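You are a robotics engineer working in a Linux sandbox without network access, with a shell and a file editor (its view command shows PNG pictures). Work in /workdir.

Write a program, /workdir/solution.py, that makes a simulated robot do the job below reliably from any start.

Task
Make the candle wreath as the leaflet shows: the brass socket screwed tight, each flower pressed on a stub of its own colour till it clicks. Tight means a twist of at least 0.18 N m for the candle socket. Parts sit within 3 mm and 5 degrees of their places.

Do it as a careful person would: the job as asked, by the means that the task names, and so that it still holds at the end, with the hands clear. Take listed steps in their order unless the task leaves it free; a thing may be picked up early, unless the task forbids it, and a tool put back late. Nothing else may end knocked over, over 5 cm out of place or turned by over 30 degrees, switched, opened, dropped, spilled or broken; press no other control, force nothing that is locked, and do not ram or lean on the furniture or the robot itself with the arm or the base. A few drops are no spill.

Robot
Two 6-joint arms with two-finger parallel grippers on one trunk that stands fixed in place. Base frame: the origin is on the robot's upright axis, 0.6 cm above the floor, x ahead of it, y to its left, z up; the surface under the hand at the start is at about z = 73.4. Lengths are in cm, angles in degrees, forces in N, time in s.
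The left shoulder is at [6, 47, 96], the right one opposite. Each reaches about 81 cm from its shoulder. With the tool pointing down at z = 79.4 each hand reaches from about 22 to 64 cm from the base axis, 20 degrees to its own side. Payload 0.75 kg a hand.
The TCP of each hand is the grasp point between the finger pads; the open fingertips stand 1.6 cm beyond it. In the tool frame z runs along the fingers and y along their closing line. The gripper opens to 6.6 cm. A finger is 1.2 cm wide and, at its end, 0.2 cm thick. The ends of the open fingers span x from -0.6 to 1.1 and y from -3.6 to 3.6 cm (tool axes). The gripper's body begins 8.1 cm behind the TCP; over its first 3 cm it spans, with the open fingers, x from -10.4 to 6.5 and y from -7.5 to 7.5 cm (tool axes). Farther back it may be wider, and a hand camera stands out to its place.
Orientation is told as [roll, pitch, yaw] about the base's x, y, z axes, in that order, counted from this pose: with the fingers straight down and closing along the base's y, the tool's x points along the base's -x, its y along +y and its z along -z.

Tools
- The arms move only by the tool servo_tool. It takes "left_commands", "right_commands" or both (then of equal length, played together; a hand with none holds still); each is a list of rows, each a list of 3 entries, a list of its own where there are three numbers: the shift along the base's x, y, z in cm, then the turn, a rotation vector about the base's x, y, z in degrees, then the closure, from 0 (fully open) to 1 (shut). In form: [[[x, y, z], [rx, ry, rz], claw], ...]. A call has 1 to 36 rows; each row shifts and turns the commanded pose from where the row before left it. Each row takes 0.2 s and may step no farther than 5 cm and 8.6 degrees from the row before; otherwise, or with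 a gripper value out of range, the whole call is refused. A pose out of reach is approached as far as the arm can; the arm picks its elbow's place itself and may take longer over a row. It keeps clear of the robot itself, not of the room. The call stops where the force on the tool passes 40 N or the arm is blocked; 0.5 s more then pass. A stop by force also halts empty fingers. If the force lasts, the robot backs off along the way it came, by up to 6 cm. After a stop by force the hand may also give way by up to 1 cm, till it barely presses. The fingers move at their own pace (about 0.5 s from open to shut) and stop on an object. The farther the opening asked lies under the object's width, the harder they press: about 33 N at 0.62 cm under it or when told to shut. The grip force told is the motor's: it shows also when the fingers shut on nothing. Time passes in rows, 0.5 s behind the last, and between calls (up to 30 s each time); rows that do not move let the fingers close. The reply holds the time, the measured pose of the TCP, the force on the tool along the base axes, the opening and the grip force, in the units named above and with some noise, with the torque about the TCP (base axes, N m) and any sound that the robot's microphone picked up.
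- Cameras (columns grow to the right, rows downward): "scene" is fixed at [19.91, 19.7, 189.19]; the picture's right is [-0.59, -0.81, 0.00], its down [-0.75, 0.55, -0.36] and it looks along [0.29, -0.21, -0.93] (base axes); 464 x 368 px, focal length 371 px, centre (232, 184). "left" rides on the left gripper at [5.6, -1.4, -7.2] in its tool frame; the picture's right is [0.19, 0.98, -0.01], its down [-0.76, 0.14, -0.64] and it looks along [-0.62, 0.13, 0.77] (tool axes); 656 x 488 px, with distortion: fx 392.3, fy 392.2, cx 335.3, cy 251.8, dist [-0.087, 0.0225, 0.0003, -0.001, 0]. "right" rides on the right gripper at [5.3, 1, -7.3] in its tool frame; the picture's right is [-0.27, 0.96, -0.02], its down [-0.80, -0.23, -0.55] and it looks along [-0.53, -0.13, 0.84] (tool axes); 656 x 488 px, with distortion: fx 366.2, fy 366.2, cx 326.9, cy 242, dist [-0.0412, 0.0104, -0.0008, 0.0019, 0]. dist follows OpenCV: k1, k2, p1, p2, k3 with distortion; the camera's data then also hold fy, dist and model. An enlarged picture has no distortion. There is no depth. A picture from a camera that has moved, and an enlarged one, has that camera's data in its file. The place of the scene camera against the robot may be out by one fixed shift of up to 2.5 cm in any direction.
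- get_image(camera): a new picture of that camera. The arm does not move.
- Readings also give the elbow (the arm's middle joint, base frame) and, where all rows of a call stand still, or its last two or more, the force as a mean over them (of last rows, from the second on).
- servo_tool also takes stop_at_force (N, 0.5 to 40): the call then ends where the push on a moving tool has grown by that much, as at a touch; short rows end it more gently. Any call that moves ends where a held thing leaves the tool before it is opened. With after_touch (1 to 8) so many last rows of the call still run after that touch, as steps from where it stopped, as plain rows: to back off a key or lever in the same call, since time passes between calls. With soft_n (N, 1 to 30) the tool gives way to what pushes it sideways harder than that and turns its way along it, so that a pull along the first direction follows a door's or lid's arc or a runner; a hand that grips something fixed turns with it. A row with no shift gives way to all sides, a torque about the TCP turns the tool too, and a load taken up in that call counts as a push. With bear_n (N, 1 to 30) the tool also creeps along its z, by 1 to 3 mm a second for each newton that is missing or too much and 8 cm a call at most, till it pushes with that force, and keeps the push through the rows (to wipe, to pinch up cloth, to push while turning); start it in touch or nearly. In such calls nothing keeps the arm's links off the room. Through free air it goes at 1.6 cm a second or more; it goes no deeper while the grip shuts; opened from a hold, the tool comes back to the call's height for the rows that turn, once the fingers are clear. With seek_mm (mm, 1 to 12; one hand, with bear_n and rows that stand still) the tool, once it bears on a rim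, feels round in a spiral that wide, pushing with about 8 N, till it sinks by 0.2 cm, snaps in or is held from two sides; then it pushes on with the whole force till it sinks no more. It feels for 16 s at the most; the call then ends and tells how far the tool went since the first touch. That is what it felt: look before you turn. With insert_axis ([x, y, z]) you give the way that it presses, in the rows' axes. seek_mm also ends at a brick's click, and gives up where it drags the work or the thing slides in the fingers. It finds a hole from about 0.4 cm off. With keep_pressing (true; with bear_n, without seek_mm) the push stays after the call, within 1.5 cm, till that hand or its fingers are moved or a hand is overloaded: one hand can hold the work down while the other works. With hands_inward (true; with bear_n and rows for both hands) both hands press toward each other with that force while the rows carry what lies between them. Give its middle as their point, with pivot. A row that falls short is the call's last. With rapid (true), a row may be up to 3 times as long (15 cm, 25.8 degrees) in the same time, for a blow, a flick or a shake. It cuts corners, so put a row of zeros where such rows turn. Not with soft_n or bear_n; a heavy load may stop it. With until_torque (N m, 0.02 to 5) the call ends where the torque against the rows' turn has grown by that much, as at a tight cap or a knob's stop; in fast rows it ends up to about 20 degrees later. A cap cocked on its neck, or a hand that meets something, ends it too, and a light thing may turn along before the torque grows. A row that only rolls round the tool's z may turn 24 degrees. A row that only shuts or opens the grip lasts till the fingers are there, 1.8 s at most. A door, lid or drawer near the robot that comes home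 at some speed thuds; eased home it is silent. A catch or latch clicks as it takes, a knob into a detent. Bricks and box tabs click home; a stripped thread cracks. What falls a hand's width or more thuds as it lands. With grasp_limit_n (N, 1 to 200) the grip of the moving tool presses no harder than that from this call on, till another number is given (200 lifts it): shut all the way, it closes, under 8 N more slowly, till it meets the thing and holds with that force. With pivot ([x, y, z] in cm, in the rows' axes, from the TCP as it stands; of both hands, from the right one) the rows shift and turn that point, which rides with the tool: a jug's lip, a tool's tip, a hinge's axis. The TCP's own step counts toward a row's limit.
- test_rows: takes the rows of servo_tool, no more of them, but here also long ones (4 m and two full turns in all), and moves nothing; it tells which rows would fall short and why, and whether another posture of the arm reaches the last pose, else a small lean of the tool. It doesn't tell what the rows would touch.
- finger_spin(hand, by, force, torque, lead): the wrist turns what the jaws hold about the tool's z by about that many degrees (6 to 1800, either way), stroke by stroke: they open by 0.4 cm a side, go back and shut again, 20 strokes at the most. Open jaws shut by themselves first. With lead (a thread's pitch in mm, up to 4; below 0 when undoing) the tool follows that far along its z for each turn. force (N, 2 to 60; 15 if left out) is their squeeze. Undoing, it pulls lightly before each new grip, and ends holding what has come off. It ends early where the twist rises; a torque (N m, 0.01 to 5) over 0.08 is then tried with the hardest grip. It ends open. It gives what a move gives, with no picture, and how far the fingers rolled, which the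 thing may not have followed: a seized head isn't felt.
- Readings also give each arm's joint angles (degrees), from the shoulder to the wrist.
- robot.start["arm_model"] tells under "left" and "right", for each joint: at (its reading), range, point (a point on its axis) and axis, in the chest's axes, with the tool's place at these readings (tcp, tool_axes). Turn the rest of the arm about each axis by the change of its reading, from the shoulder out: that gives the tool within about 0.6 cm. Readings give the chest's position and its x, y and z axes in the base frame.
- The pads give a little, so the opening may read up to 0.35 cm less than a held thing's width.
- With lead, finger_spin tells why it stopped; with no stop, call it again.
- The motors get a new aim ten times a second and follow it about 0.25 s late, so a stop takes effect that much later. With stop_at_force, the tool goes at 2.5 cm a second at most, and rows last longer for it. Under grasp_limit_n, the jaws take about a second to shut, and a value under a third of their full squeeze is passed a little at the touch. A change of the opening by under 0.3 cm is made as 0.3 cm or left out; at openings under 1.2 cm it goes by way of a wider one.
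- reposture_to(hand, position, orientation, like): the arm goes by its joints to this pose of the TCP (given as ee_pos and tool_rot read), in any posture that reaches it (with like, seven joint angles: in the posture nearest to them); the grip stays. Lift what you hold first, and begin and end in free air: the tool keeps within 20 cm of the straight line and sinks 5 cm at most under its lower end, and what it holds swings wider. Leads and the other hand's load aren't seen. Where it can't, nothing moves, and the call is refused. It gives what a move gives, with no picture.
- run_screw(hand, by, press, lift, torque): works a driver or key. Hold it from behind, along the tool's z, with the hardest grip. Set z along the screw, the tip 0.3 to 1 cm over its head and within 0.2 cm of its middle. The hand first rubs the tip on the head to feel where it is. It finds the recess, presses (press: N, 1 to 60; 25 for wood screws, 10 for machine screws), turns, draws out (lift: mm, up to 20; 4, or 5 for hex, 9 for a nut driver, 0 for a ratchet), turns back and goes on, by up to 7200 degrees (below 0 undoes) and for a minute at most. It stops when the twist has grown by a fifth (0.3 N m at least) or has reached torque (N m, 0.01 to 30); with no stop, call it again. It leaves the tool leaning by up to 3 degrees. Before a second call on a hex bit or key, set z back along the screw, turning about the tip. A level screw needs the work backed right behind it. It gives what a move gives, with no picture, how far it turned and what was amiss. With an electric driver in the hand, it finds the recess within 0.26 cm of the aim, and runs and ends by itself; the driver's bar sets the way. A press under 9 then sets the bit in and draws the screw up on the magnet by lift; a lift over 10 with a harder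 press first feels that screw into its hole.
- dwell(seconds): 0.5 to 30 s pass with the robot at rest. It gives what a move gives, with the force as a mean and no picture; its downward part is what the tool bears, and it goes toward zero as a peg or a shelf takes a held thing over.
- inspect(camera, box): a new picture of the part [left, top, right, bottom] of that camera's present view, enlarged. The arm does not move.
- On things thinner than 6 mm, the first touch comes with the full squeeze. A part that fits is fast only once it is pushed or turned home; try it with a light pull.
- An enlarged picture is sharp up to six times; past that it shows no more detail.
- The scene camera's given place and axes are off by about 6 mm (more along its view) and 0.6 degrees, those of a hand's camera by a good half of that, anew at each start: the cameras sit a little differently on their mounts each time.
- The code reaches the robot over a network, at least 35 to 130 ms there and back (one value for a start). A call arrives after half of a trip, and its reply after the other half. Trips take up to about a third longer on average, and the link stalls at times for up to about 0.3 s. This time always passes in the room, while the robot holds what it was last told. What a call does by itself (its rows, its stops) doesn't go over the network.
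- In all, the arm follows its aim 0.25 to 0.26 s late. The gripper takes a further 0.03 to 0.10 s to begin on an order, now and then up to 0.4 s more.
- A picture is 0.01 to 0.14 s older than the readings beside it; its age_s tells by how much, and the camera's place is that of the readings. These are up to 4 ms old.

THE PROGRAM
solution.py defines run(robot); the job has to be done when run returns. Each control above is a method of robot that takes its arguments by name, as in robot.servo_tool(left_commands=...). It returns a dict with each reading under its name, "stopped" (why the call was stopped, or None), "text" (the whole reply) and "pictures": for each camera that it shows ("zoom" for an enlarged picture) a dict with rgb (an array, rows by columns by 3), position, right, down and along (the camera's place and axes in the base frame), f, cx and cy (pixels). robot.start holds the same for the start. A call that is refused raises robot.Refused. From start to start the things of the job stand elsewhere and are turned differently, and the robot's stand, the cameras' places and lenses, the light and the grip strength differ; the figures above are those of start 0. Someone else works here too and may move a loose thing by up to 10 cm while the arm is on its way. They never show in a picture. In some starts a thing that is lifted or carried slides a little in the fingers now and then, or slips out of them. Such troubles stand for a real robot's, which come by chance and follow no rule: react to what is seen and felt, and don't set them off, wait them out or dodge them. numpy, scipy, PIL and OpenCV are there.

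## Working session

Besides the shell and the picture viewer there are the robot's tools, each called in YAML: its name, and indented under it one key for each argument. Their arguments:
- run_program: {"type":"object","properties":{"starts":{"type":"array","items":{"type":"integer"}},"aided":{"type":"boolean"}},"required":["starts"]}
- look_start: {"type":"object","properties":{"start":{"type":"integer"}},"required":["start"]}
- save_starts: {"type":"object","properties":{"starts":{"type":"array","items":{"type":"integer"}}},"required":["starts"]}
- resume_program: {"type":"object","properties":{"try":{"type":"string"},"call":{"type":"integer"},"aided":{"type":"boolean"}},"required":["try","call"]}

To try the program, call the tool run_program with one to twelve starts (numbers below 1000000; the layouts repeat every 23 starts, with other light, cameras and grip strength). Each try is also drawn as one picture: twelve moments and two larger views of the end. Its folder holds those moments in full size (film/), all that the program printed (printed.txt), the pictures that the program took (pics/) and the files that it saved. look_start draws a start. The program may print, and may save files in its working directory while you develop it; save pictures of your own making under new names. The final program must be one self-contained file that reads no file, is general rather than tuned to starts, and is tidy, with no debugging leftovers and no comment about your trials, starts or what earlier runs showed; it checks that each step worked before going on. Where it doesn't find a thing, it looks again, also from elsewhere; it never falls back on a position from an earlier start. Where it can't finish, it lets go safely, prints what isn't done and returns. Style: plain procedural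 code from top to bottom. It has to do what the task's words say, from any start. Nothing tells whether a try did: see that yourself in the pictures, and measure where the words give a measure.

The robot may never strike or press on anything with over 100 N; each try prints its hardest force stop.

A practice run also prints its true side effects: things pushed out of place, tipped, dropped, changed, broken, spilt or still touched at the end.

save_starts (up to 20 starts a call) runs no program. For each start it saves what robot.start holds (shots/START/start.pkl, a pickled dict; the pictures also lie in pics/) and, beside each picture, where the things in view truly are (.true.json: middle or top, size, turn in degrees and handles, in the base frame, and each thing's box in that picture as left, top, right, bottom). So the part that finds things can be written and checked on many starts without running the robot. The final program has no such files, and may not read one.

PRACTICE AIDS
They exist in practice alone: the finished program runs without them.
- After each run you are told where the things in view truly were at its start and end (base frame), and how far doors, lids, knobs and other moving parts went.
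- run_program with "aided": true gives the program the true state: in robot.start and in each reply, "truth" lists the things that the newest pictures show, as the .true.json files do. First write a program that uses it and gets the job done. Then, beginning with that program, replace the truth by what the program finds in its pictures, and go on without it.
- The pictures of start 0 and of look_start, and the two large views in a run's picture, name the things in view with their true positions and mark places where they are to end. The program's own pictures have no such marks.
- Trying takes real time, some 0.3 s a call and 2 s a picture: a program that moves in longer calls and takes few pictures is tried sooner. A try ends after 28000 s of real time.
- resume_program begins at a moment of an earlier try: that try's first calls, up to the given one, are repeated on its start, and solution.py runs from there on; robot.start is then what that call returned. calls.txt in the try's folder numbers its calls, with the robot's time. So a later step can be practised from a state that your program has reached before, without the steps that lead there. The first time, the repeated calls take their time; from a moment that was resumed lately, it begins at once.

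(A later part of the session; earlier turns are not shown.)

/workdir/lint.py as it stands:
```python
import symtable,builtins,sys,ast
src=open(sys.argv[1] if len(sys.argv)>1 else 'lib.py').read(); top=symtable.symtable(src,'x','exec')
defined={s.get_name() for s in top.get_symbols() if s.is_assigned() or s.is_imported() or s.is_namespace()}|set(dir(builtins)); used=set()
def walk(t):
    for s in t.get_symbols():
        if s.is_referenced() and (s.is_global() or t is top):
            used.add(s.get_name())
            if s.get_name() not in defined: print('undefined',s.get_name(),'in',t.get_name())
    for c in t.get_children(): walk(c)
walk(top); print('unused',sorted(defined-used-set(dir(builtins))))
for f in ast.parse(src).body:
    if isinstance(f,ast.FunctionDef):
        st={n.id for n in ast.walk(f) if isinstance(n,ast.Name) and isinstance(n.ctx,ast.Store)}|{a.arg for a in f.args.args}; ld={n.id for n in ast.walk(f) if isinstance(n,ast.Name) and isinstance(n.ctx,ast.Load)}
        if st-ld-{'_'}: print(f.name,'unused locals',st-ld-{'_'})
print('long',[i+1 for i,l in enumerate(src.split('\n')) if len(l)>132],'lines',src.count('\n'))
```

run_program:
  starts: [297,298,299,300,301,302,303,304,305,306,307,308]

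```text
start 297: the program ran to its end; ended at 1415 s after 963 calls; force stops 0; side effects: none; picture: runs/056_start297/film.png
truly, at the start (base frame, cm): leafy arc middle [68.9, 35.8, 75.1], turned 86.0 degrees; leafy arc middle [64.4, 15.9, 75.1], turned 122.0 degrees; leafy arc middle [63.9, -22.9, 75.1], turned 122.0 degrees; leafy arc middle [67.9, -35.1, 75.1], turned 117.0 degrees; brass drip ring middle [42.9, 17.4, 74.7], turned -56.0 degrees; battery candle middle [38.3, -9.1, 76.8], turned -41.0 degrees; clear chimney middle [46.4, -38.0, 79.0], turned 170.0 degrees; purple bow middle [55.7, 44.3, 75.2], turned -66.0 degrees; pink silk flower middle [36.8, 33.3, 74.5], turned 170.0 degrees; yellow silk flower middle [63.7, -40.2, 75.6], turned 109.0 degrees; pink silk flower middle [50.6, 36.4, 75.6], turned -9.0 degrees; yellow silk flower middle [39.9, -29.5, 74.5], turned 177.0 degrees; pink silk flower middle [72.7, 23.8, 74.5], turned 154.0 degrees; yellow silk flower middle [38.6, -16.3, 74.5], turned -155.0 degrees; pink silk flower middle [61.7, 42.5, 74.5], turned -79.0 degrees; yellow silk flower middle [46.0, -28.5, 75.6], turned 134.0 degrees
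truly, at the end (base frame, cm): leafy arc middle [58.2, 0.7, 76.6], turned -45.0 degrees; leafy arc middle [48.9, 0.6, 76.6], turned 48.0 degrees; leafy arc middle [58.3, -8.7, 76.6], turned -134.0 degrees; leafy arc middle [49.0, -8.8, 76.6], turned 136.0 degrees; brass drip ring middle [53.6, -4.1, 76.2], turned -54.0 degrees; battery candle middle [53.7, -4.0, 81.2], turned 50.0 degrees; clear chimney middle [53.6, -4.1, 80.6], turned 144.0 degrees; purple bow middle [43.4, -4.2, 77.9], turned 91.0 degrees; pink silk flower middle [46.8, -7.0, 79.2], turned 20.0 degrees; yellow silk flower middle [60.6, -6.8, 79.2], turned 111.0 degrees; pink silk flower middle [56.6, -10.9, 79.2], turned -124.0 degrees; yellow silk flower middle [46.7, -1.3, 79.2], turned -68.0 degrees; pink silk flower middle [60.5, -1.1, 79.2], turned 131.0 degrees; yellow silk flower middle [50.9, -11.0, 79.2], turned 162.0 degrees; pink silk flower middle [50.7, 2.8, 79.2], turned -166.0 degrees; yellow silk flower middle [56.4, 2.9, 79.2], turned -152.0 degrees
The wreath is done.

start 298: the program ran to its end; ended at 1457 s after 956 calls; force stops 0; side effects: none; picture: runs/056_start298/film.png
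truly, at the start (base frame, cm): leafy arc middle [73.5, 42.0, 76.1], turned 32.0 degrees; leafy arc middle [66.2, 20.8, 76.6], turned -74.0 degrees; leafy arc middle [65.2, -17.1, 76.6], turned 75.0 degrees; leafy arc middle [71.6, -33.7, 76.6], turned 13.0 degrees; brass drip ring middle [30.3, 19.4, 75.1], turned -173.0 degrees; battery candle middle [61.0, -27.3, 79.4], turned 122.0 degrees; clear chimney middle [34.8, -25.2, 76.9], turned -93.0 degrees; purple bow middle [41.5, 39.8, 76.1], turned 116.0 degrees; pink silk flower middle [39.4, 14.0, 76.0], turned -27.0 degrees; yellow silk flower middle [44.1, -13.6, 77.0], turned 66.0 degrees; pink silk flower middle [49.4, 34.6, 77.0], turned -17.0 degrees; yellow silk flower middle [54.5, 42.8, 77.0], turned -175.0 degrees; pink silk flower middle [60.1, 50.9, 76.0], turned 98.0 degrees; yellow silk flower middle [51.2, -41.8, 76.0], turned 157.0 degrees; pink silk flower middle [50.1, -23.6, 77.0], turned -96.0 degrees; yellow silk flower middle [61.1, -34.8, 77.0], turned 120.0 degrees
truly, at the end (base frame, cm): leafy arc middle [49.7, 9.0, 78.1], turned 48.0 degrees; leafy arc middle [59.4, 9.5, 78.1], turned -43.0 degrees; leafy arc middle [50.1, -0.7, 78.1], turned 137.0 degrees; leafy arc middle [59.8, -0.2, 78.1], turned -132.0 degrees; brass drip ring middle [54.8, 4.3, 77.7], turned -170.0 degrees; battery candle middle [54.8, 4.3, 82.8], turned 108.0 degrees; clear chimney middle [54.8, 4.4, 82.3], turned 41.0 degrees; purple bow middle [44.1, 3.8, 79.5], turned 92.0 degrees; pink silk flower middle [51.5, 11.3, 80.8], turned -83.0 degrees; yellow silk flower middle [57.4, 11.6, 80.8], turned 146.0 degrees; pink silk flower middle [58.0, -2.7, 80.8], turned 12.0 degrees; yellow silk flower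 middle [62.0, 1.7, 80.8], turned 97.0 degrees; pink silk flower middle [61.8, 7.6, 80.8], turned 86.0 degrees; yellow silk flower middle [47.5, 7.0, 80.8], turned 132.0 degrees; pink silk flower middle [47.8, 1.1, 80.8], turned -34.0 degrees; yellow silk flower middle [52.1, -2.9, 80.8], turned -177.0 degrees
The wreath is done.

start 299: the program ran to its end; ended at 1498 s after 1000 calls; force stops 0; side effects: none; picture: runs/056_start299/film.png
truly, at the start (base frame, cm): leafy arc middle [68.5, 41.7, 75.2], turned 121.0 degrees; leafy arc middle [62.1, 20.5, 75.6], turned -134.0 degrees; leafy arc middle [67.9, -24.6, 75.6], turned -17.0 degrees; leafy arc middle [73.6, -40.1, 74.5], turned 86.0 degrees; brass drip ring middle [42.0, 24.7, 75.1], turned 8.0 degrees; battery candle middle [36.6, -6.1, 77.3], turned 55.0 degrees; clear chimney middle [48.9, -27.4, 79.5], turned 79.0 degrees; purple bow middle [47.0, 31.5, 76.8], turned -97.0 degrees; pink silk flower middle [37.4, 10.6, 75.0], turned -128.0 degrees; yellow silk flower middle [38.9, -34.2, 75.0], turned -61.0 degrees; pink silk flower middle [57.4, -39.6, 76.0], turned 176.0 degrees; yellow silk flower middle [39.1, -17.7, 75.0], turned 48.0 degrees; pink silk flower middle [48.3, -36.0, 76.0], turned -27.0 degrees; yellow silk flower middle [39.6, 40.6, 76.0], turned 147.0 degrees; pink silk flower middle [50.9, 46.3, 75.0], turned 167.0 degrees; yellow silk flower middle [56.4, 23.8, 76.0], turned -147.0 degrees
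truly, at the end (base frame, cm): leafy arc middle [47.6, 6.8, 77.1], turned 51.0 degrees; leafy arc middle [58.0, -2.2, 77.1], turned -131.0 degrees; leafy arc middle [57.2, 7.4, 77.1], turned -41.0 degrees; leafy arc middle [48.3, -3.0, 77.1], turned 139.0 degrees; brass drip ring middle [52.8, 2.3, 76.7], turned -4.0 degrees; battery candle middle [52.8, 2.2, 81.8], turned 73.0 degrees; clear chimney middle [52.8, 2.3, 81.3], turned 159.0 degrees; purple bow middle [42.1, 1.5, 78.5], turned -86.0 degrees; pink silk flower middle [49.3, 9.1, 79.8], turned 165.0 degrees; yellow silk flower middle [45.5, 4.6, 79.8], turned 62.0 degrees; pink silk flower middle [56.3, -4.6, 79.8], turned 178.0 degrees; yellow silk flower middle [50.4, -5.0, 79.8], turned -3.0 degrees; pink silk flower middle [46.0, -1.2, 79.8], turned -38.0 degrees; yellow silk flower middle [55.2, 9.6, 79.8], turned -152.0 degrees; pink silk flower middle [59.6, 5.7, 79.8], turned 63.0 degrees; yellow silk flower middle [60.1, -0.1, 79.8], turned 164.0 degrees
The wreath is done.

start 300: the program ran to its end; ended at 1759 s after 1139 calls; force stops 0; side effects: none; picture: runs/056_start300/film.png
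truly, at the start (base frame, cm): leafy arc middle [77.5, 39.7, 76.8], turned 103.0 degrees; leafy arc middle [74.2, 22.3, 76.8], turned -48.0 degrees; leafy arc middle [69.0, -11.7, 76.8], turned -46.0 degrees; leafy arc middle [70.7, -34.2, 76.8], turned 9.0 degrees; brass drip ring middle [36.4, 25.5, 75.3], turned -32.0 degrees; battery candle middle [44.9, 0.9, 78.6], turned -93.0 degrees; clear chimney middle [47.2, -33.5, 80.9], turned 58.0 degrees; purple bow middle [60.1, 50.3, 76.4], turned -80.0 degrees; pink silk flower middle [51.8, 44.1, 77.3], turned 20.0 degrees; yellow silk flower middle [59.5, 26.9, 77.3], turned 175.0 degrees; pink silk flower middle [47.7, 22.4, 76.2], turned 173.0 degrees; yellow silk flower middle [48.2, -8.7, 77.3], turned -46.0 degrees; pink silk flower middle [52.9, -21.0, 77.3], turned 162.0 degrees; yellow silk flower middle [57.5, -38.7, 76.2], turned 171.0 degrees; pink silk flower middle [72.8, 52.2, 76.2], turned -10.0 degrees; yellow silk flower middle [44.9, -28.1, 77.3], turned 56.0 degrees
truly, at the end (base frame, cm): leafy arc middle [57.0, 14.6, 78.4], turned 42.0 degrees; leafy arc middle [66.9, 14.1, 78.4], turned -48.0 degrees; leafy arc middle [56.6, 4.7, 78.4], turned 131.0 degrees; leafy arc middle [66.4, 4.3, 78.4], turned -138.0 degrees; brass drip ring middle [61.8, 9.4, 78.0], turned -20.0 degrees; battery candle middle [61.7, 9.4, 83.2], turned -48.0 degrees; clear chimney middle [61.9, 9.3, 82.7], turned 160.0 degrees; purple bow middle [50.9, 9.9, 79.8], turned 86.0 degrees; pink silk flower middle [64.4, 2.0, 81.1], turned 47.0 degrees; yellow silk flower middle [65.1, 16.5, 81.1], turned 52.0 degrees; pink silk flower middle [59.1, 16.8, 81.1], turned -84.0 degrees; yellow silk flower middle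 [68.8, 6.0, 81.1], turned -49.0 degrees; pink silk flower middle [54.3, 6.8, 81.1], turned 81.0 degrees; yellow silk flower middle [58.4, 2.3, 81.1], turned -20.0 degrees; pink silk flower middle [69.1, 12.0, 81.1], turned -21.0 degrees; yellow silk flower middle [54.7, 12.8, 81.1], turned 128.0 degrees
The wreath is done.

start 301: the program ran to its end; ended at 1520 s after 1063 calls; force stops 0; side effects: none; picture: runs/056_start301/film.png
truly, at the start (base frame, cm): leafy arc middle [38.8, 28.4, 76.0], turned 88.0 degrees; leafy arc middle [72.9, 17.8, 76.1], turned 45.0 degrees; leafy arc middle [58.1, -34.0, 76.6], turned 70.0 degrees; leafy arc middle [62.8, -51.3, 76.6], turned 132.0 degrees; brass drip ring middle [48.8, 14.8, 76.1], turned -172.0 degrees; battery candle middle [32.3, -25.9, 78.3], turned -147.0 degrees; clear chimney middle [35.9, -43.1, 80.6], turned 120.0 degrees; purple bow middle [51.8, 28.9, 76.1], turned 125.0 degrees; pink silk flower middle [39.0, -36.0, 77.1], turned -42.0 degrees; yellow silk flower middle [61.0, 8.7, 77.1], turned 73.0 degrees; pink silk flower middle [36.8, -1.1, 76.0], turned -76.0 degrees; yellow silk flower middle [35.2, -18.6, 76.0], turned -143.0 degrees; pink silk flower middle [63.2, 28.3, 77.1], turned 153.0 degrees; yellow silk flower middle [32.9, -55.1, 76.0], turned 155.0 degrees; pink silk flower middle [62.9, 20.3, 77.1], turned -128.0 degrees; yellow silk flower middle [45.0, -53.2, 77.1], turned 172.0 degrees
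truly, at the end (base frame, cm): leafy arc middle [45.9, -6.3, 78.1], turned 41.0 degrees; leafy arc middle [45.0, -16.1, 78.1], turned 130.0 degrees; leafy arc middle [54.9, -17.0, 78.1], turned -140.0 degrees; leafy arc middle [55.8, -7.1, 78.1], turned -50.0 degrees; brass drip ring middle [50.5, -11.7, 77.7], turned -88.0 degrees; battery candle middle [50.4, -11.7, 82.9], turned -153.0 degrees; clear chimney middle [50.5, -11.7, 82.4], turned 143.0 degrees; purple bow middle [39.6, -10.7, 79.6], turned 85.0 degrees; pink silk flower middle [52.8, -19.2, 80.9], turned 27.0 degrees; yellow silk flower middle [43.5, -8.0, 80.9], turned 52.0 degrees; pink silk flower middle [57.9, -9.3, 80.9], turned -140.0 degrees; yellow silk flower middle [46.8, -18.6, 80.9], turned -56.0 degrees; pink silk flower middle [48.1, -4.2, 80.9], turned 117.0 degrees; yellow silk flower middle [54.1, -4.7, 80.9], turned 115.0 degrees; pink silk flower middle [42.9, -14.0, 80.9], turned 37.0 degrees; yellow silk flower middle [57.4, -15.3, 80.9], turned -74.0 degrees
Trying again: the socket is not where it was
Trying again: the bow is not where it was
The wreath is done.

start 302: the program ran to its end; ended at 1454 s after 984 calls; force stops 0; side effects: none; picture: runs/056_start302/film.png
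truly, at the start (base frame, cm): leafy arc middle [54.4, 46.5, 76.6], turned 52.0 degrees; leafy arc middle [49.4, 30.8, 76.6], turned -17.0 degrees; leafy arc middle [66.7, -16.2, 76.6], turned 102.0 degrees; leafy arc middle [65.7, -29.5, 76.6], turned 14.0 degrees; brass drip ring middle [34.8, 17.5, 75.1], turned 119.0 degrees; battery candle middle [46.5, -27.5, 79.5], turned -157.0 degrees; clear chimney middle [36.1, -30.4, 79.7], turned 150.0 degrees; purple bow middle [60.1, 25.9, 76.2], turned 72.0 degrees; pink silk flower middle [67.0, 44.1, 77.1], turned -91.0 degrees; yellow silk flower middle [39.1, -1.9, 76.0], turned 29.0 degrees; pink silk flower middle [45.7, -37.8, 77.1], turned -60.0 degrees; yellow silk flower middle [38.1, -13.6, 76.0], turned 176.0 degrees; pink silk flower middle [39.5, 41.3, 76.0], turned -56.0 degrees; yellow silk flower middle [47.0, 45.1, 77.1], turned 126.0 degrees; pink silk flower middle [77.3, 40.5, 76.0], turned 176.0 degrees; yellow silk flower middle [54.2, -24.6, 77.1], turned 64.0 degrees
truly, at the end (base frame, cm): leafy arc middle [59.4, 0.4, 78.2], turned -136.0 degrees; leafy arc middle [59.6, 10.4, 78.2], turned -47.0 degrees; leafy arc middle [49.3, 0.5, 78.2], turned 134.0 degrees; leafy arc middle [49.6, 10.6, 78.2], turned 44.0 degrees; brass drip ring middle [54.5, 5.4, 77.8], turned 135.0 degrees; battery candle middle [54.5, 5.4, 83.1], turned 37.0 degrees; clear chimney middle [54.6, 5.4, 82.6], turned -30.0 degrees; purple bow middle [43.5, 5.6, 79.7], turned 90.0 degrees; pink silk flower middle [62.0, 8.3, 81.0], turned -132.0 degrees; yellow silk flower middle [61.8, 2.2, 81.0], turned -20.0 degrees; pink silk flower middle [47.1, 2.5, 81.0], turned -77.0 degrees; yellow silk flower middle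 [47.2, 8.6, 81.0], turned 143.0 degrees; pink silk flower middle [57.4, -2.0, 81.0], turned -175.0 degrees; yellow silk flower middle [57.7, 12.7, 81.0], turned 36.0 degrees; pink silk flower middle [51.6, 12.8, 81.0], turned -142.0 degrees; yellow silk flower middle [51.3, -1.9, 81.0], turned 136.0 degrees
The wreath is done.

start 303: the program ran to its end; ended at 1564 s after 1046 calls; force stops 0; side effects: none; picture: runs/056_start303/film.png
truly, at the start (base frame, cm): leafy arc middle [47.9, 34.1, 75.9], turned 180.0 degrees; leafy arc middle [61.9, 8.6, 77.0], turned -124.0 degrees; leafy arc middle [60.9, -29.9, 77.0], turned -91.0 degrees; leafy arc middle [66.8, -43.9, 77.0], turned 141.0 degrees; brass drip ring middle [45.8, 14.6, 76.5], turned -29.0 degrees; battery candle middle [36.4, -42.0, 78.6], turned 36.0 degrees; clear chimney middle [45.2, -44.4, 80.9], turned 90.0 degrees; purple bow middle [61.0, 34.3, 77.1], turned -79.0 degrees; pink silk flower middle [41.7, -31.9, 77.4], turned 80.0 degrees; yellow silk flower middle [36.5, -4.7, 76.4], turned -54.0 degrees; pink silk flower middle [38.8, 25.8, 76.4], turned 0.0 degrees; yellow silk flower middle [50.8, -32.1, 77.4], turned 115.0 degrees; pink silk flower middle [71.4, 30.2, 76.4], turned -136.0 degrees; yellow silk flower middle [49.2, -55.5, 76.4], turned 63.0 degrees; pink silk flower middle [69.7, 19.0, 76.4], turned -22.0 degrees; yellow silk flower middle [49.6, 8.6, 77.4], turned -30.0 degrees
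truly, at the end (base frame, cm): leafy arc middle [46.7, -6.5, 78.5], turned 44.0 degrees; leafy arc middle [46.4, -16.0, 78.5], turned 134.0 degrees; leafy arc middle [56.2, -6.8, 78.5], turned -46.0 degrees; leafy arc middle [55.9, -16.3, 78.5], turned -137.0 degrees; brass drip ring middle [51.4, -11.4, 78.0], turned -61.0 degrees; battery candle middle [51.3, -11.4, 83.1], turned 124.0 degrees; clear chimney middle [51.5, -11.4, 82.6], turned 132.0 degrees; purple bow middle [40.8, -11.1, 79.8], turned -92.0 degrees; pink silk flower middle [58.3, -8.7, 81.1], turned 152.0 degrees; yellow silk flower middle [54.4, -4.5, 81.1], turned -11.0 degrees; pink silk flower middle [54.0, -18.5, 81.1], turned -42.0 degrees; yellow silk flower middle [58.2, -14.5, 81.1], turned 180.0 degrees; pink silk flower middle [48.6, -4.4, 81.1], turned 176.0 degrees; yellow silk flower middle [48.2, -18.3, 81.1], turned 96.0 degrees; pink silk flower middle [44.3, -14.1, 81.1], turned -101.0 degrees; yellow silk flower middle [44.4, -8.3, 81.1], turned -2.0 degrees
The wreath is done.

start 304: the program ran to its end; ended at 1543 s after 970 calls; force stops 0; side effects: none; picture: runs/056_start304/film.png
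truly, at the start (base frame, cm): leafy arc middle [64.3, 41.0, 76.9], turned -122.0 degrees; leafy arc middle [64.0, 22.5, 76.9], turned -65.0 degrees; leafy arc middle [63.3, -11.2, 76.9], turned -104.0 degrees; leafy arc middle [71.0, -37.8, 75.9], turned -160.0 degrees; brass drip ring middle [41.5, 25.0, 76.5], turned 63.0 degrees; battery candle middle [39.5, 4.7, 78.6], turned 155.0 degrees; clear chimney middle [41.3, -26.7, 80.8], turned 138.0 degrees; purple bow middle [73.8, 36.8, 77.1], turned 145.0 degrees; pink silk flower middle [50.7, 33.6, 77.4], turned -164.0 degrees; yellow silk flower middle [59.3, 30.7, 77.4], turned -23.0 degrees; pink silk flower middle [48.9, 50.6, 76.4], turned -153.0 degrees; yellow silk flower middle [42.1, -37.3, 76.4], turned 4.0 degrees; pink silk flower middle [59.7, 53.0, 76.4], turned 4.0 degrees; yellow silk flower middle [57.6, -38.9, 76.4], turned 26.0 degrees; yellow silk flower middle [41.9, -11.2, 77.4], turned -156.0 degrees; candle socket middle [58.2, 42.7, 77.6], turned -122.0 degrees
truly, at the end (base frame, cm): leafy arc middle [58.7, 2.7, 78.4], turned -132.0 degrees; leafy arc middle [58.3, 12.2, 78.4], turned -42.0 degrees; leafy arc middle [49.2, 2.3, 78.4], turned 136.0 degrees; leafy arc middle [48.8, 11.8, 78.4], turned 48.0 degrees; brass drip ring middle [53.8, 7.2, 78.0], turned 52.0 degrees; battery candle middle [53.7, 7.2, 83.1], turned -111.0 degrees; clear chimney middle [53.8, 7.3, 82.5], turned 37.0 degrees; purple bow middle [43.3, 6.7, 79.8], turned -88.0 degrees; pink silk flower middle [56.9, 0.3, 81.1], turned 123.0 degrees; yellow silk flower middle [60.8, 4.6, 81.1], turned -21.0 degrees; pink silk flower middle [50.6, 14.0, 81.1], turned -101.0 degrees; yellow silk flower middle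 [46.7, 9.8, 81.1], turned -53.0 degrees; pink silk flower middle [60.6, 10.4, 81.1], turned 1.0 degrees; yellow silk flower middle [51.2, 0.1, 81.1], turned 117.0 degrees; pink silk flower middle [46.9, 4.0, 81.1], turned -41.0 degrees; yellow silk flower middle [56.4, 14.3, 81.1], turned -97.0 degrees
Trying again: the arc is not where it was
The wreath is done.

start 305: the program ran to its end; ended at 1626 s after 1099 calls; force stops 0; side effects: none; picture: runs/056_start305/film.png
truly, at the start (base frame, cm): leafy arc middle [69.4, 41.3, 76.6], turned 104.0 degrees; leafy arc middle [63.3, 19.1, 76.9], turned -104.0 degrees; leafy arc middle [64.4, -17.1, 76.9], turned -136.0 degrees; leafy arc middle [65.9, -42.0, 76.9], turned -164.0 degrees; brass drip ring middle [59.2, 49.4, 75.5], turned 157.0 degrees; battery candle middle [52.3, -48.8, 78.7], turned 131.0 degrees; clear chimney middle [43.2, -40.5, 80.9], turned 12.0 degrees; purple bow middle [58.3, 38.6, 76.5], turned -26.0 degrees; pink silk flower middle [37.7, 30.8, 76.4], turned -117.0 degrees; yellow silk flower middle [42.8, -20.6, 77.4], turned 95.0 degrees; pink silk flower middle [38.9, 23.2, 76.4], turned -142.0 degrees; yellow silk flower middle [36.7, -27.4, 76.4], turned -135.0 degrees; pink silk flower middle [50.4, -17.7, 77.4], turned -124.0 degrees; yellow silk flower middle [47.4, 22.5, 77.4], turned -131.0 degrees; pink silk flower middle [45.1, 47.7, 76.4], turned -102.0 degrees; yellow silk flower middle [53.1, -38.2, 77.4], turned -119.0 degrees
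truly, at the end (base frame, cm): leafy arc middle [47.7, -7.4, 78.5], turned 134.0 degrees; leafy arc middle [57.3, 2.4, 78.5], turned -45.0 degrees; leafy arc middle [47.6, 2.4, 78.5], turned 47.0 degrees; leafy arc middle [57.3, -7.3, 78.5], turned -134.0 degrees; brass drip ring middle [52.5, -2.5, 78.0], turned 110.0 degrees; battery candle middle [52.6, -2.4, 83.2], turned 129.0 degrees; clear chimney middle [52.6, -2.5, 82.6], turned -20.0 degrees; purple bow middle [41.9, -2.6, 79.9], turned 90.0 degrees; pink silk flower middle [49.5, 4.6, 81.1], turned -69.0 degrees; yellow silk flower middle [59.6, -5.4, 81.1], turned 142.0 degrees; pink silk flower middle [55.5, -9.5, 81.1], turned -36.0 degrees; yellow silk flower middle [45.4, 0.4, 81.1], turned 166.0 degrees; pink silk flower middle [59.6, 0.5, 81.1], turned 147.0 degrees; yellow silk flower middle [55.4, 4.6, 81.1], turned -98.0 degrees; pink silk flower middle [45.4, -5.5, 81.1], turned -48.0 degrees; yellow silk flower middle [49.6, -9.6, 81.1], turned 2.0 degrees
Trying again: the pink flower sits too far askew in the fingers
The wreath is done.

start 306: the program ran to its end; ended at 1554 s after 1083 calls; force stops 0; side effects: none; picture: runs/056_start306/film.png
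truly, at the start (base frame, cm): leafy arc middle [59.4, 27.1, 75.9], turned 85.0 degrees; leafy arc middle [60.4, 12.2, 75.9], turned 81.0 degrees; leafy arc middle [66.4, -23.3, 75.9], turned -52.0 degrees; leafy arc middle [76.5, -39.3, 74.8], turned -61.0 degrees; brass drip ring middle [45.5, 16.3, 75.4], turned -64.0 degrees; battery candle middle [38.6, -8.0, 77.5], turned 128.0 degrees; clear chimney middle [49.3, -41.0, 79.7], turned 124.0 degrees; purple bow middle [68.5, 32.9, 76.0], turned 1.0 degrees; pink silk flower middle [67.9, 24.6, 75.3], turned -72.0 degrees; yellow silk flower middle [53.0, -47.3, 76.3], turned -153.0 degrees; pink silk flower middle [39.7, 40.4, 75.3], turned 128.0 degrees; yellow silk flower middle [39.0, -21.5, 75.3], turned 118.0 degrees; pink silk flower middle [45.1, -47.6, 76.3], turned -168.0 degrees; yellow silk flower middle [39.0, -43.2, 75.3], turned -73.0 degrees; pink silk flower middle [51.0, 38.1, 75.3], turned -21.0 degrees; yellow silk flower middle [49.4, 7.8, 76.3], turned -63.0 degrees
truly, at the end (base frame, cm): leafy arc middle [56.9, -13.1, 77.3], turned -129.0 degrees; leafy arc middle [46.6, -4.7, 77.3], turned 52.0 degrees; leafy arc middle [56.0, -3.7, 77.3], turned -39.0 degrees; leafy arc middle [47.6, -14.1, 77.3], turned 141.0 degrees; brass drip ring middle [51.8, -8.9, 76.9], turned 50.0 degrees; battery candle middle [51.8, -8.9, 81.9], turned 179.0 degrees; clear chimney middle [51.7, -8.9, 81.4], turned 174.0 degrees; purple bow middle [41.5, -10.0, 78.7], turned -83.0 degrees; pink silk flower middle [48.2, -2.4, 79.9], turned -111.0 degrees; yellow silk flower middle [59.0, -11.0, 79.9], turned 166.0 degrees; pink silk flower middle [45.3, -12.5, 79.9], turned -67.0 degrees; yellow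 silk flower middle [53.9, -1.7, 79.9], turned -162.0 degrees; pink silk flower middle [58.3, -5.3, 79.9], turned 164.0 degrees; yellow silk flower middle [49.7, -16.0, 79.9], turned -70.0 degrees; pink silk flower middle [55.4, -15.4, 79.9], turned -156.0 degrees; yellow silk flower middle [44.7, -6.8, 79.9], turned -76.0 degrees
The wreath is done.

start 307: the program ran to its end; ended at 1500 s after 1022 calls; force stops 0; side effects: none; picture: runs/056_start307/film.png
truly, at the start (base frame, cm): leafy arc middle [71.5, 47.5, 75.8], turned 144.0 degrees; leafy arc middle [65.4, 24.4, 75.8], turned 120.0 degrees; leafy arc middle [64.8, -13.7, 75.8], turned -139.0 degrees; leafy arc middle [66.6, -34.9, 75.8], turned 135.0 degrees; brass drip ring middle [54.5, 26.5, 75.3], turned -21.0 degrees; battery candle middle [39.0, -23.0, 77.6], turned -142.0 degrees; clear chimney middle [51.1, -19.5, 79.9], turned 14.0 degrees; purple bow middle [75.7, 36.5, 75.9], turned -91.0 degrees; pink silk flower middle [58.4, 47.0, 76.3], turned 155.0 degrees; yellow silk flower middle [39.9, -2.8, 75.2], turned 43.0 degrees; pink silk flower middle [44.9, 30.0, 76.3], turned 152.0 degrees; yellow silk flower middle [50.3, -40.4, 75.2], turned 20.0 degrees; pink silk flower middle [45.6, 41.7, 76.3], turned 14.0 degrees; yellow silk flower middle [62.8, -25.9, 76.3], turned -122.0 degrees; pink silk flower middle [65.5, 38.7, 76.3], turned -172.0 degrees; yellow silk flower middle [57.9, -40.6, 75.2], turned 89.0 degrees
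truly, at the end (base frame, cm): leafy arc middle [49.8, 11.3, 77.4], turned 46.0 degrees; leafy arc middle [60.2, 1.4, 77.4], turned -134.0 degrees; leafy arc middle [50.1, 1.2, 77.4], turned 136.0 degrees; leafy arc middle [60.0, 11.5, 77.4], turned -44.0 degrees; brass drip ring middle [55.0, 6.3, 76.9], turned -79.0 degrees; battery candle middle [55.0, 6.3, 82.3], turned -25.0 degrees; clear chimney middle [55.2, 6.3, 81.7], turned 122.0 degrees; purple bow middle [43.9, 6.0, 78.8], turned -89.0 degrees; pink silk flower middle [58.3, -1.0, 80.1], turned 158.0 degrees; yellow silk flower middle [62.5, 3.4, 80.1], turned 59.0 degrees; pink silk flower middle [51.9, 13.6, 80.1], turned -115.0 degrees; yellow silk flower middle [47.6, 9.2, 80.1], turned 167.0 degrees; pink silk flower middle [47.7, 3.1, 80.1], turned 161.0 degrees; yellow silk flower middle [52.1, -1.2, 80.1], turned -69.0 degrees; pink silk flower middle [62.4, 9.5, 80.1], turned 177.0 degrees; yellow silk flower middle [58.0, 13.7, 80.1], turned -149.0 degrees
The wreath is done.

start 308: the program ran to its end; ended at 1406 s after 970 calls; force stops 0; side effects: none; picture: runs/056_start308/film.png
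truly, at the start (base frame, cm): leafy arc middle [66.8, 30.4, 75.6], turned -133.0 degrees; leafy arc middle [64.2, 6.3, 75.6], turned -94.0 degrees; leafy arc middle [63.4, -31.5, 75.6], turned -60.0 degrees; leafy arc middle [66.6, -48.3, 75.6], turned -95.0 degrees; brass drip ring middle [44.5, 9.2, 75.2], turned 70.0 degrees; battery candle middle [48.0, -46.5, 78.5], turned -76.0 degrees; clear chimney middle [58.4, -53.3, 79.7], turned -68.0 degrees; purple bow middle [57.9, 36.7, 75.8], turned 164.0 degrees; pink silk flower middle [71.6, 20.8, 75.0], turned -99.0 degrees; yellow silk flower middle [34.5, -22.7, 75.0], turned -168.0 degrees; pink silk flower middle [47.7, 19.6, 76.1], turned 39.0 degrees; yellow silk flower middle [38.9, -35.2, 76.1], turned 170.0 degrees; pink silk flower middle [38.9, 19.4, 75.0], turned -120.0 degrees; yellow silk flower middle [36.3, -53.6, 75.0], turned 3.0 degrees; pink silk flower middle [52.4, 27.4, 76.1], turned 97.0 degrees; yellow silk flower middle [51.8, -27.7, 76.1], turned -43.0 degrees
truly, at the end (base frame, cm): leafy arc middle [56.3, -16.0, 77.2], turned -136.0 degrees; leafy arc middle [46.4, -15.7, 77.2], turned 133.0 degrees; leafy arc middle [56.5, -6.0, 77.2], turned -47.0 degrees; leafy arc middle [46.7, -5.7, 77.2], turned 44.0 degrees; brass drip ring middle [51.5, -10.8, 76.8], turned 113.0 degrees; battery candle middle [51.5, -10.8, 82.0], turned -33.0 degrees; clear chimney middle [51.6, -10.8, 81.5], turned -23.0 degrees; purple bow middle [40.6, -10.5, 78.6], turned 89.0 degrees; pink silk flower middle [44.1, -13.7, 79.9], turned -139.0 degrees; yellow silk flower middle [54.7, -3.7, 79.9], turned -81.0 degrees; pink silk flower middle [54.3, -18.2, 79.9], turned -26.0 degrees; yellow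 silk flower middle [48.3, -18.1, 79.9], turned -130.0 degrees; pink silk flower middle [48.7, -3.5, 79.9], turned -63.0 degrees; yellow silk flower middle [44.3, -7.6, 79.9], turned 179.0 degrees; pink silk flower middle [58.9, -8.0, 79.9], turned -38.0 degrees; yellow silk flower middle [58.7, -14.1, 79.9], turned -93.0 degrees
The wreath is done.
```

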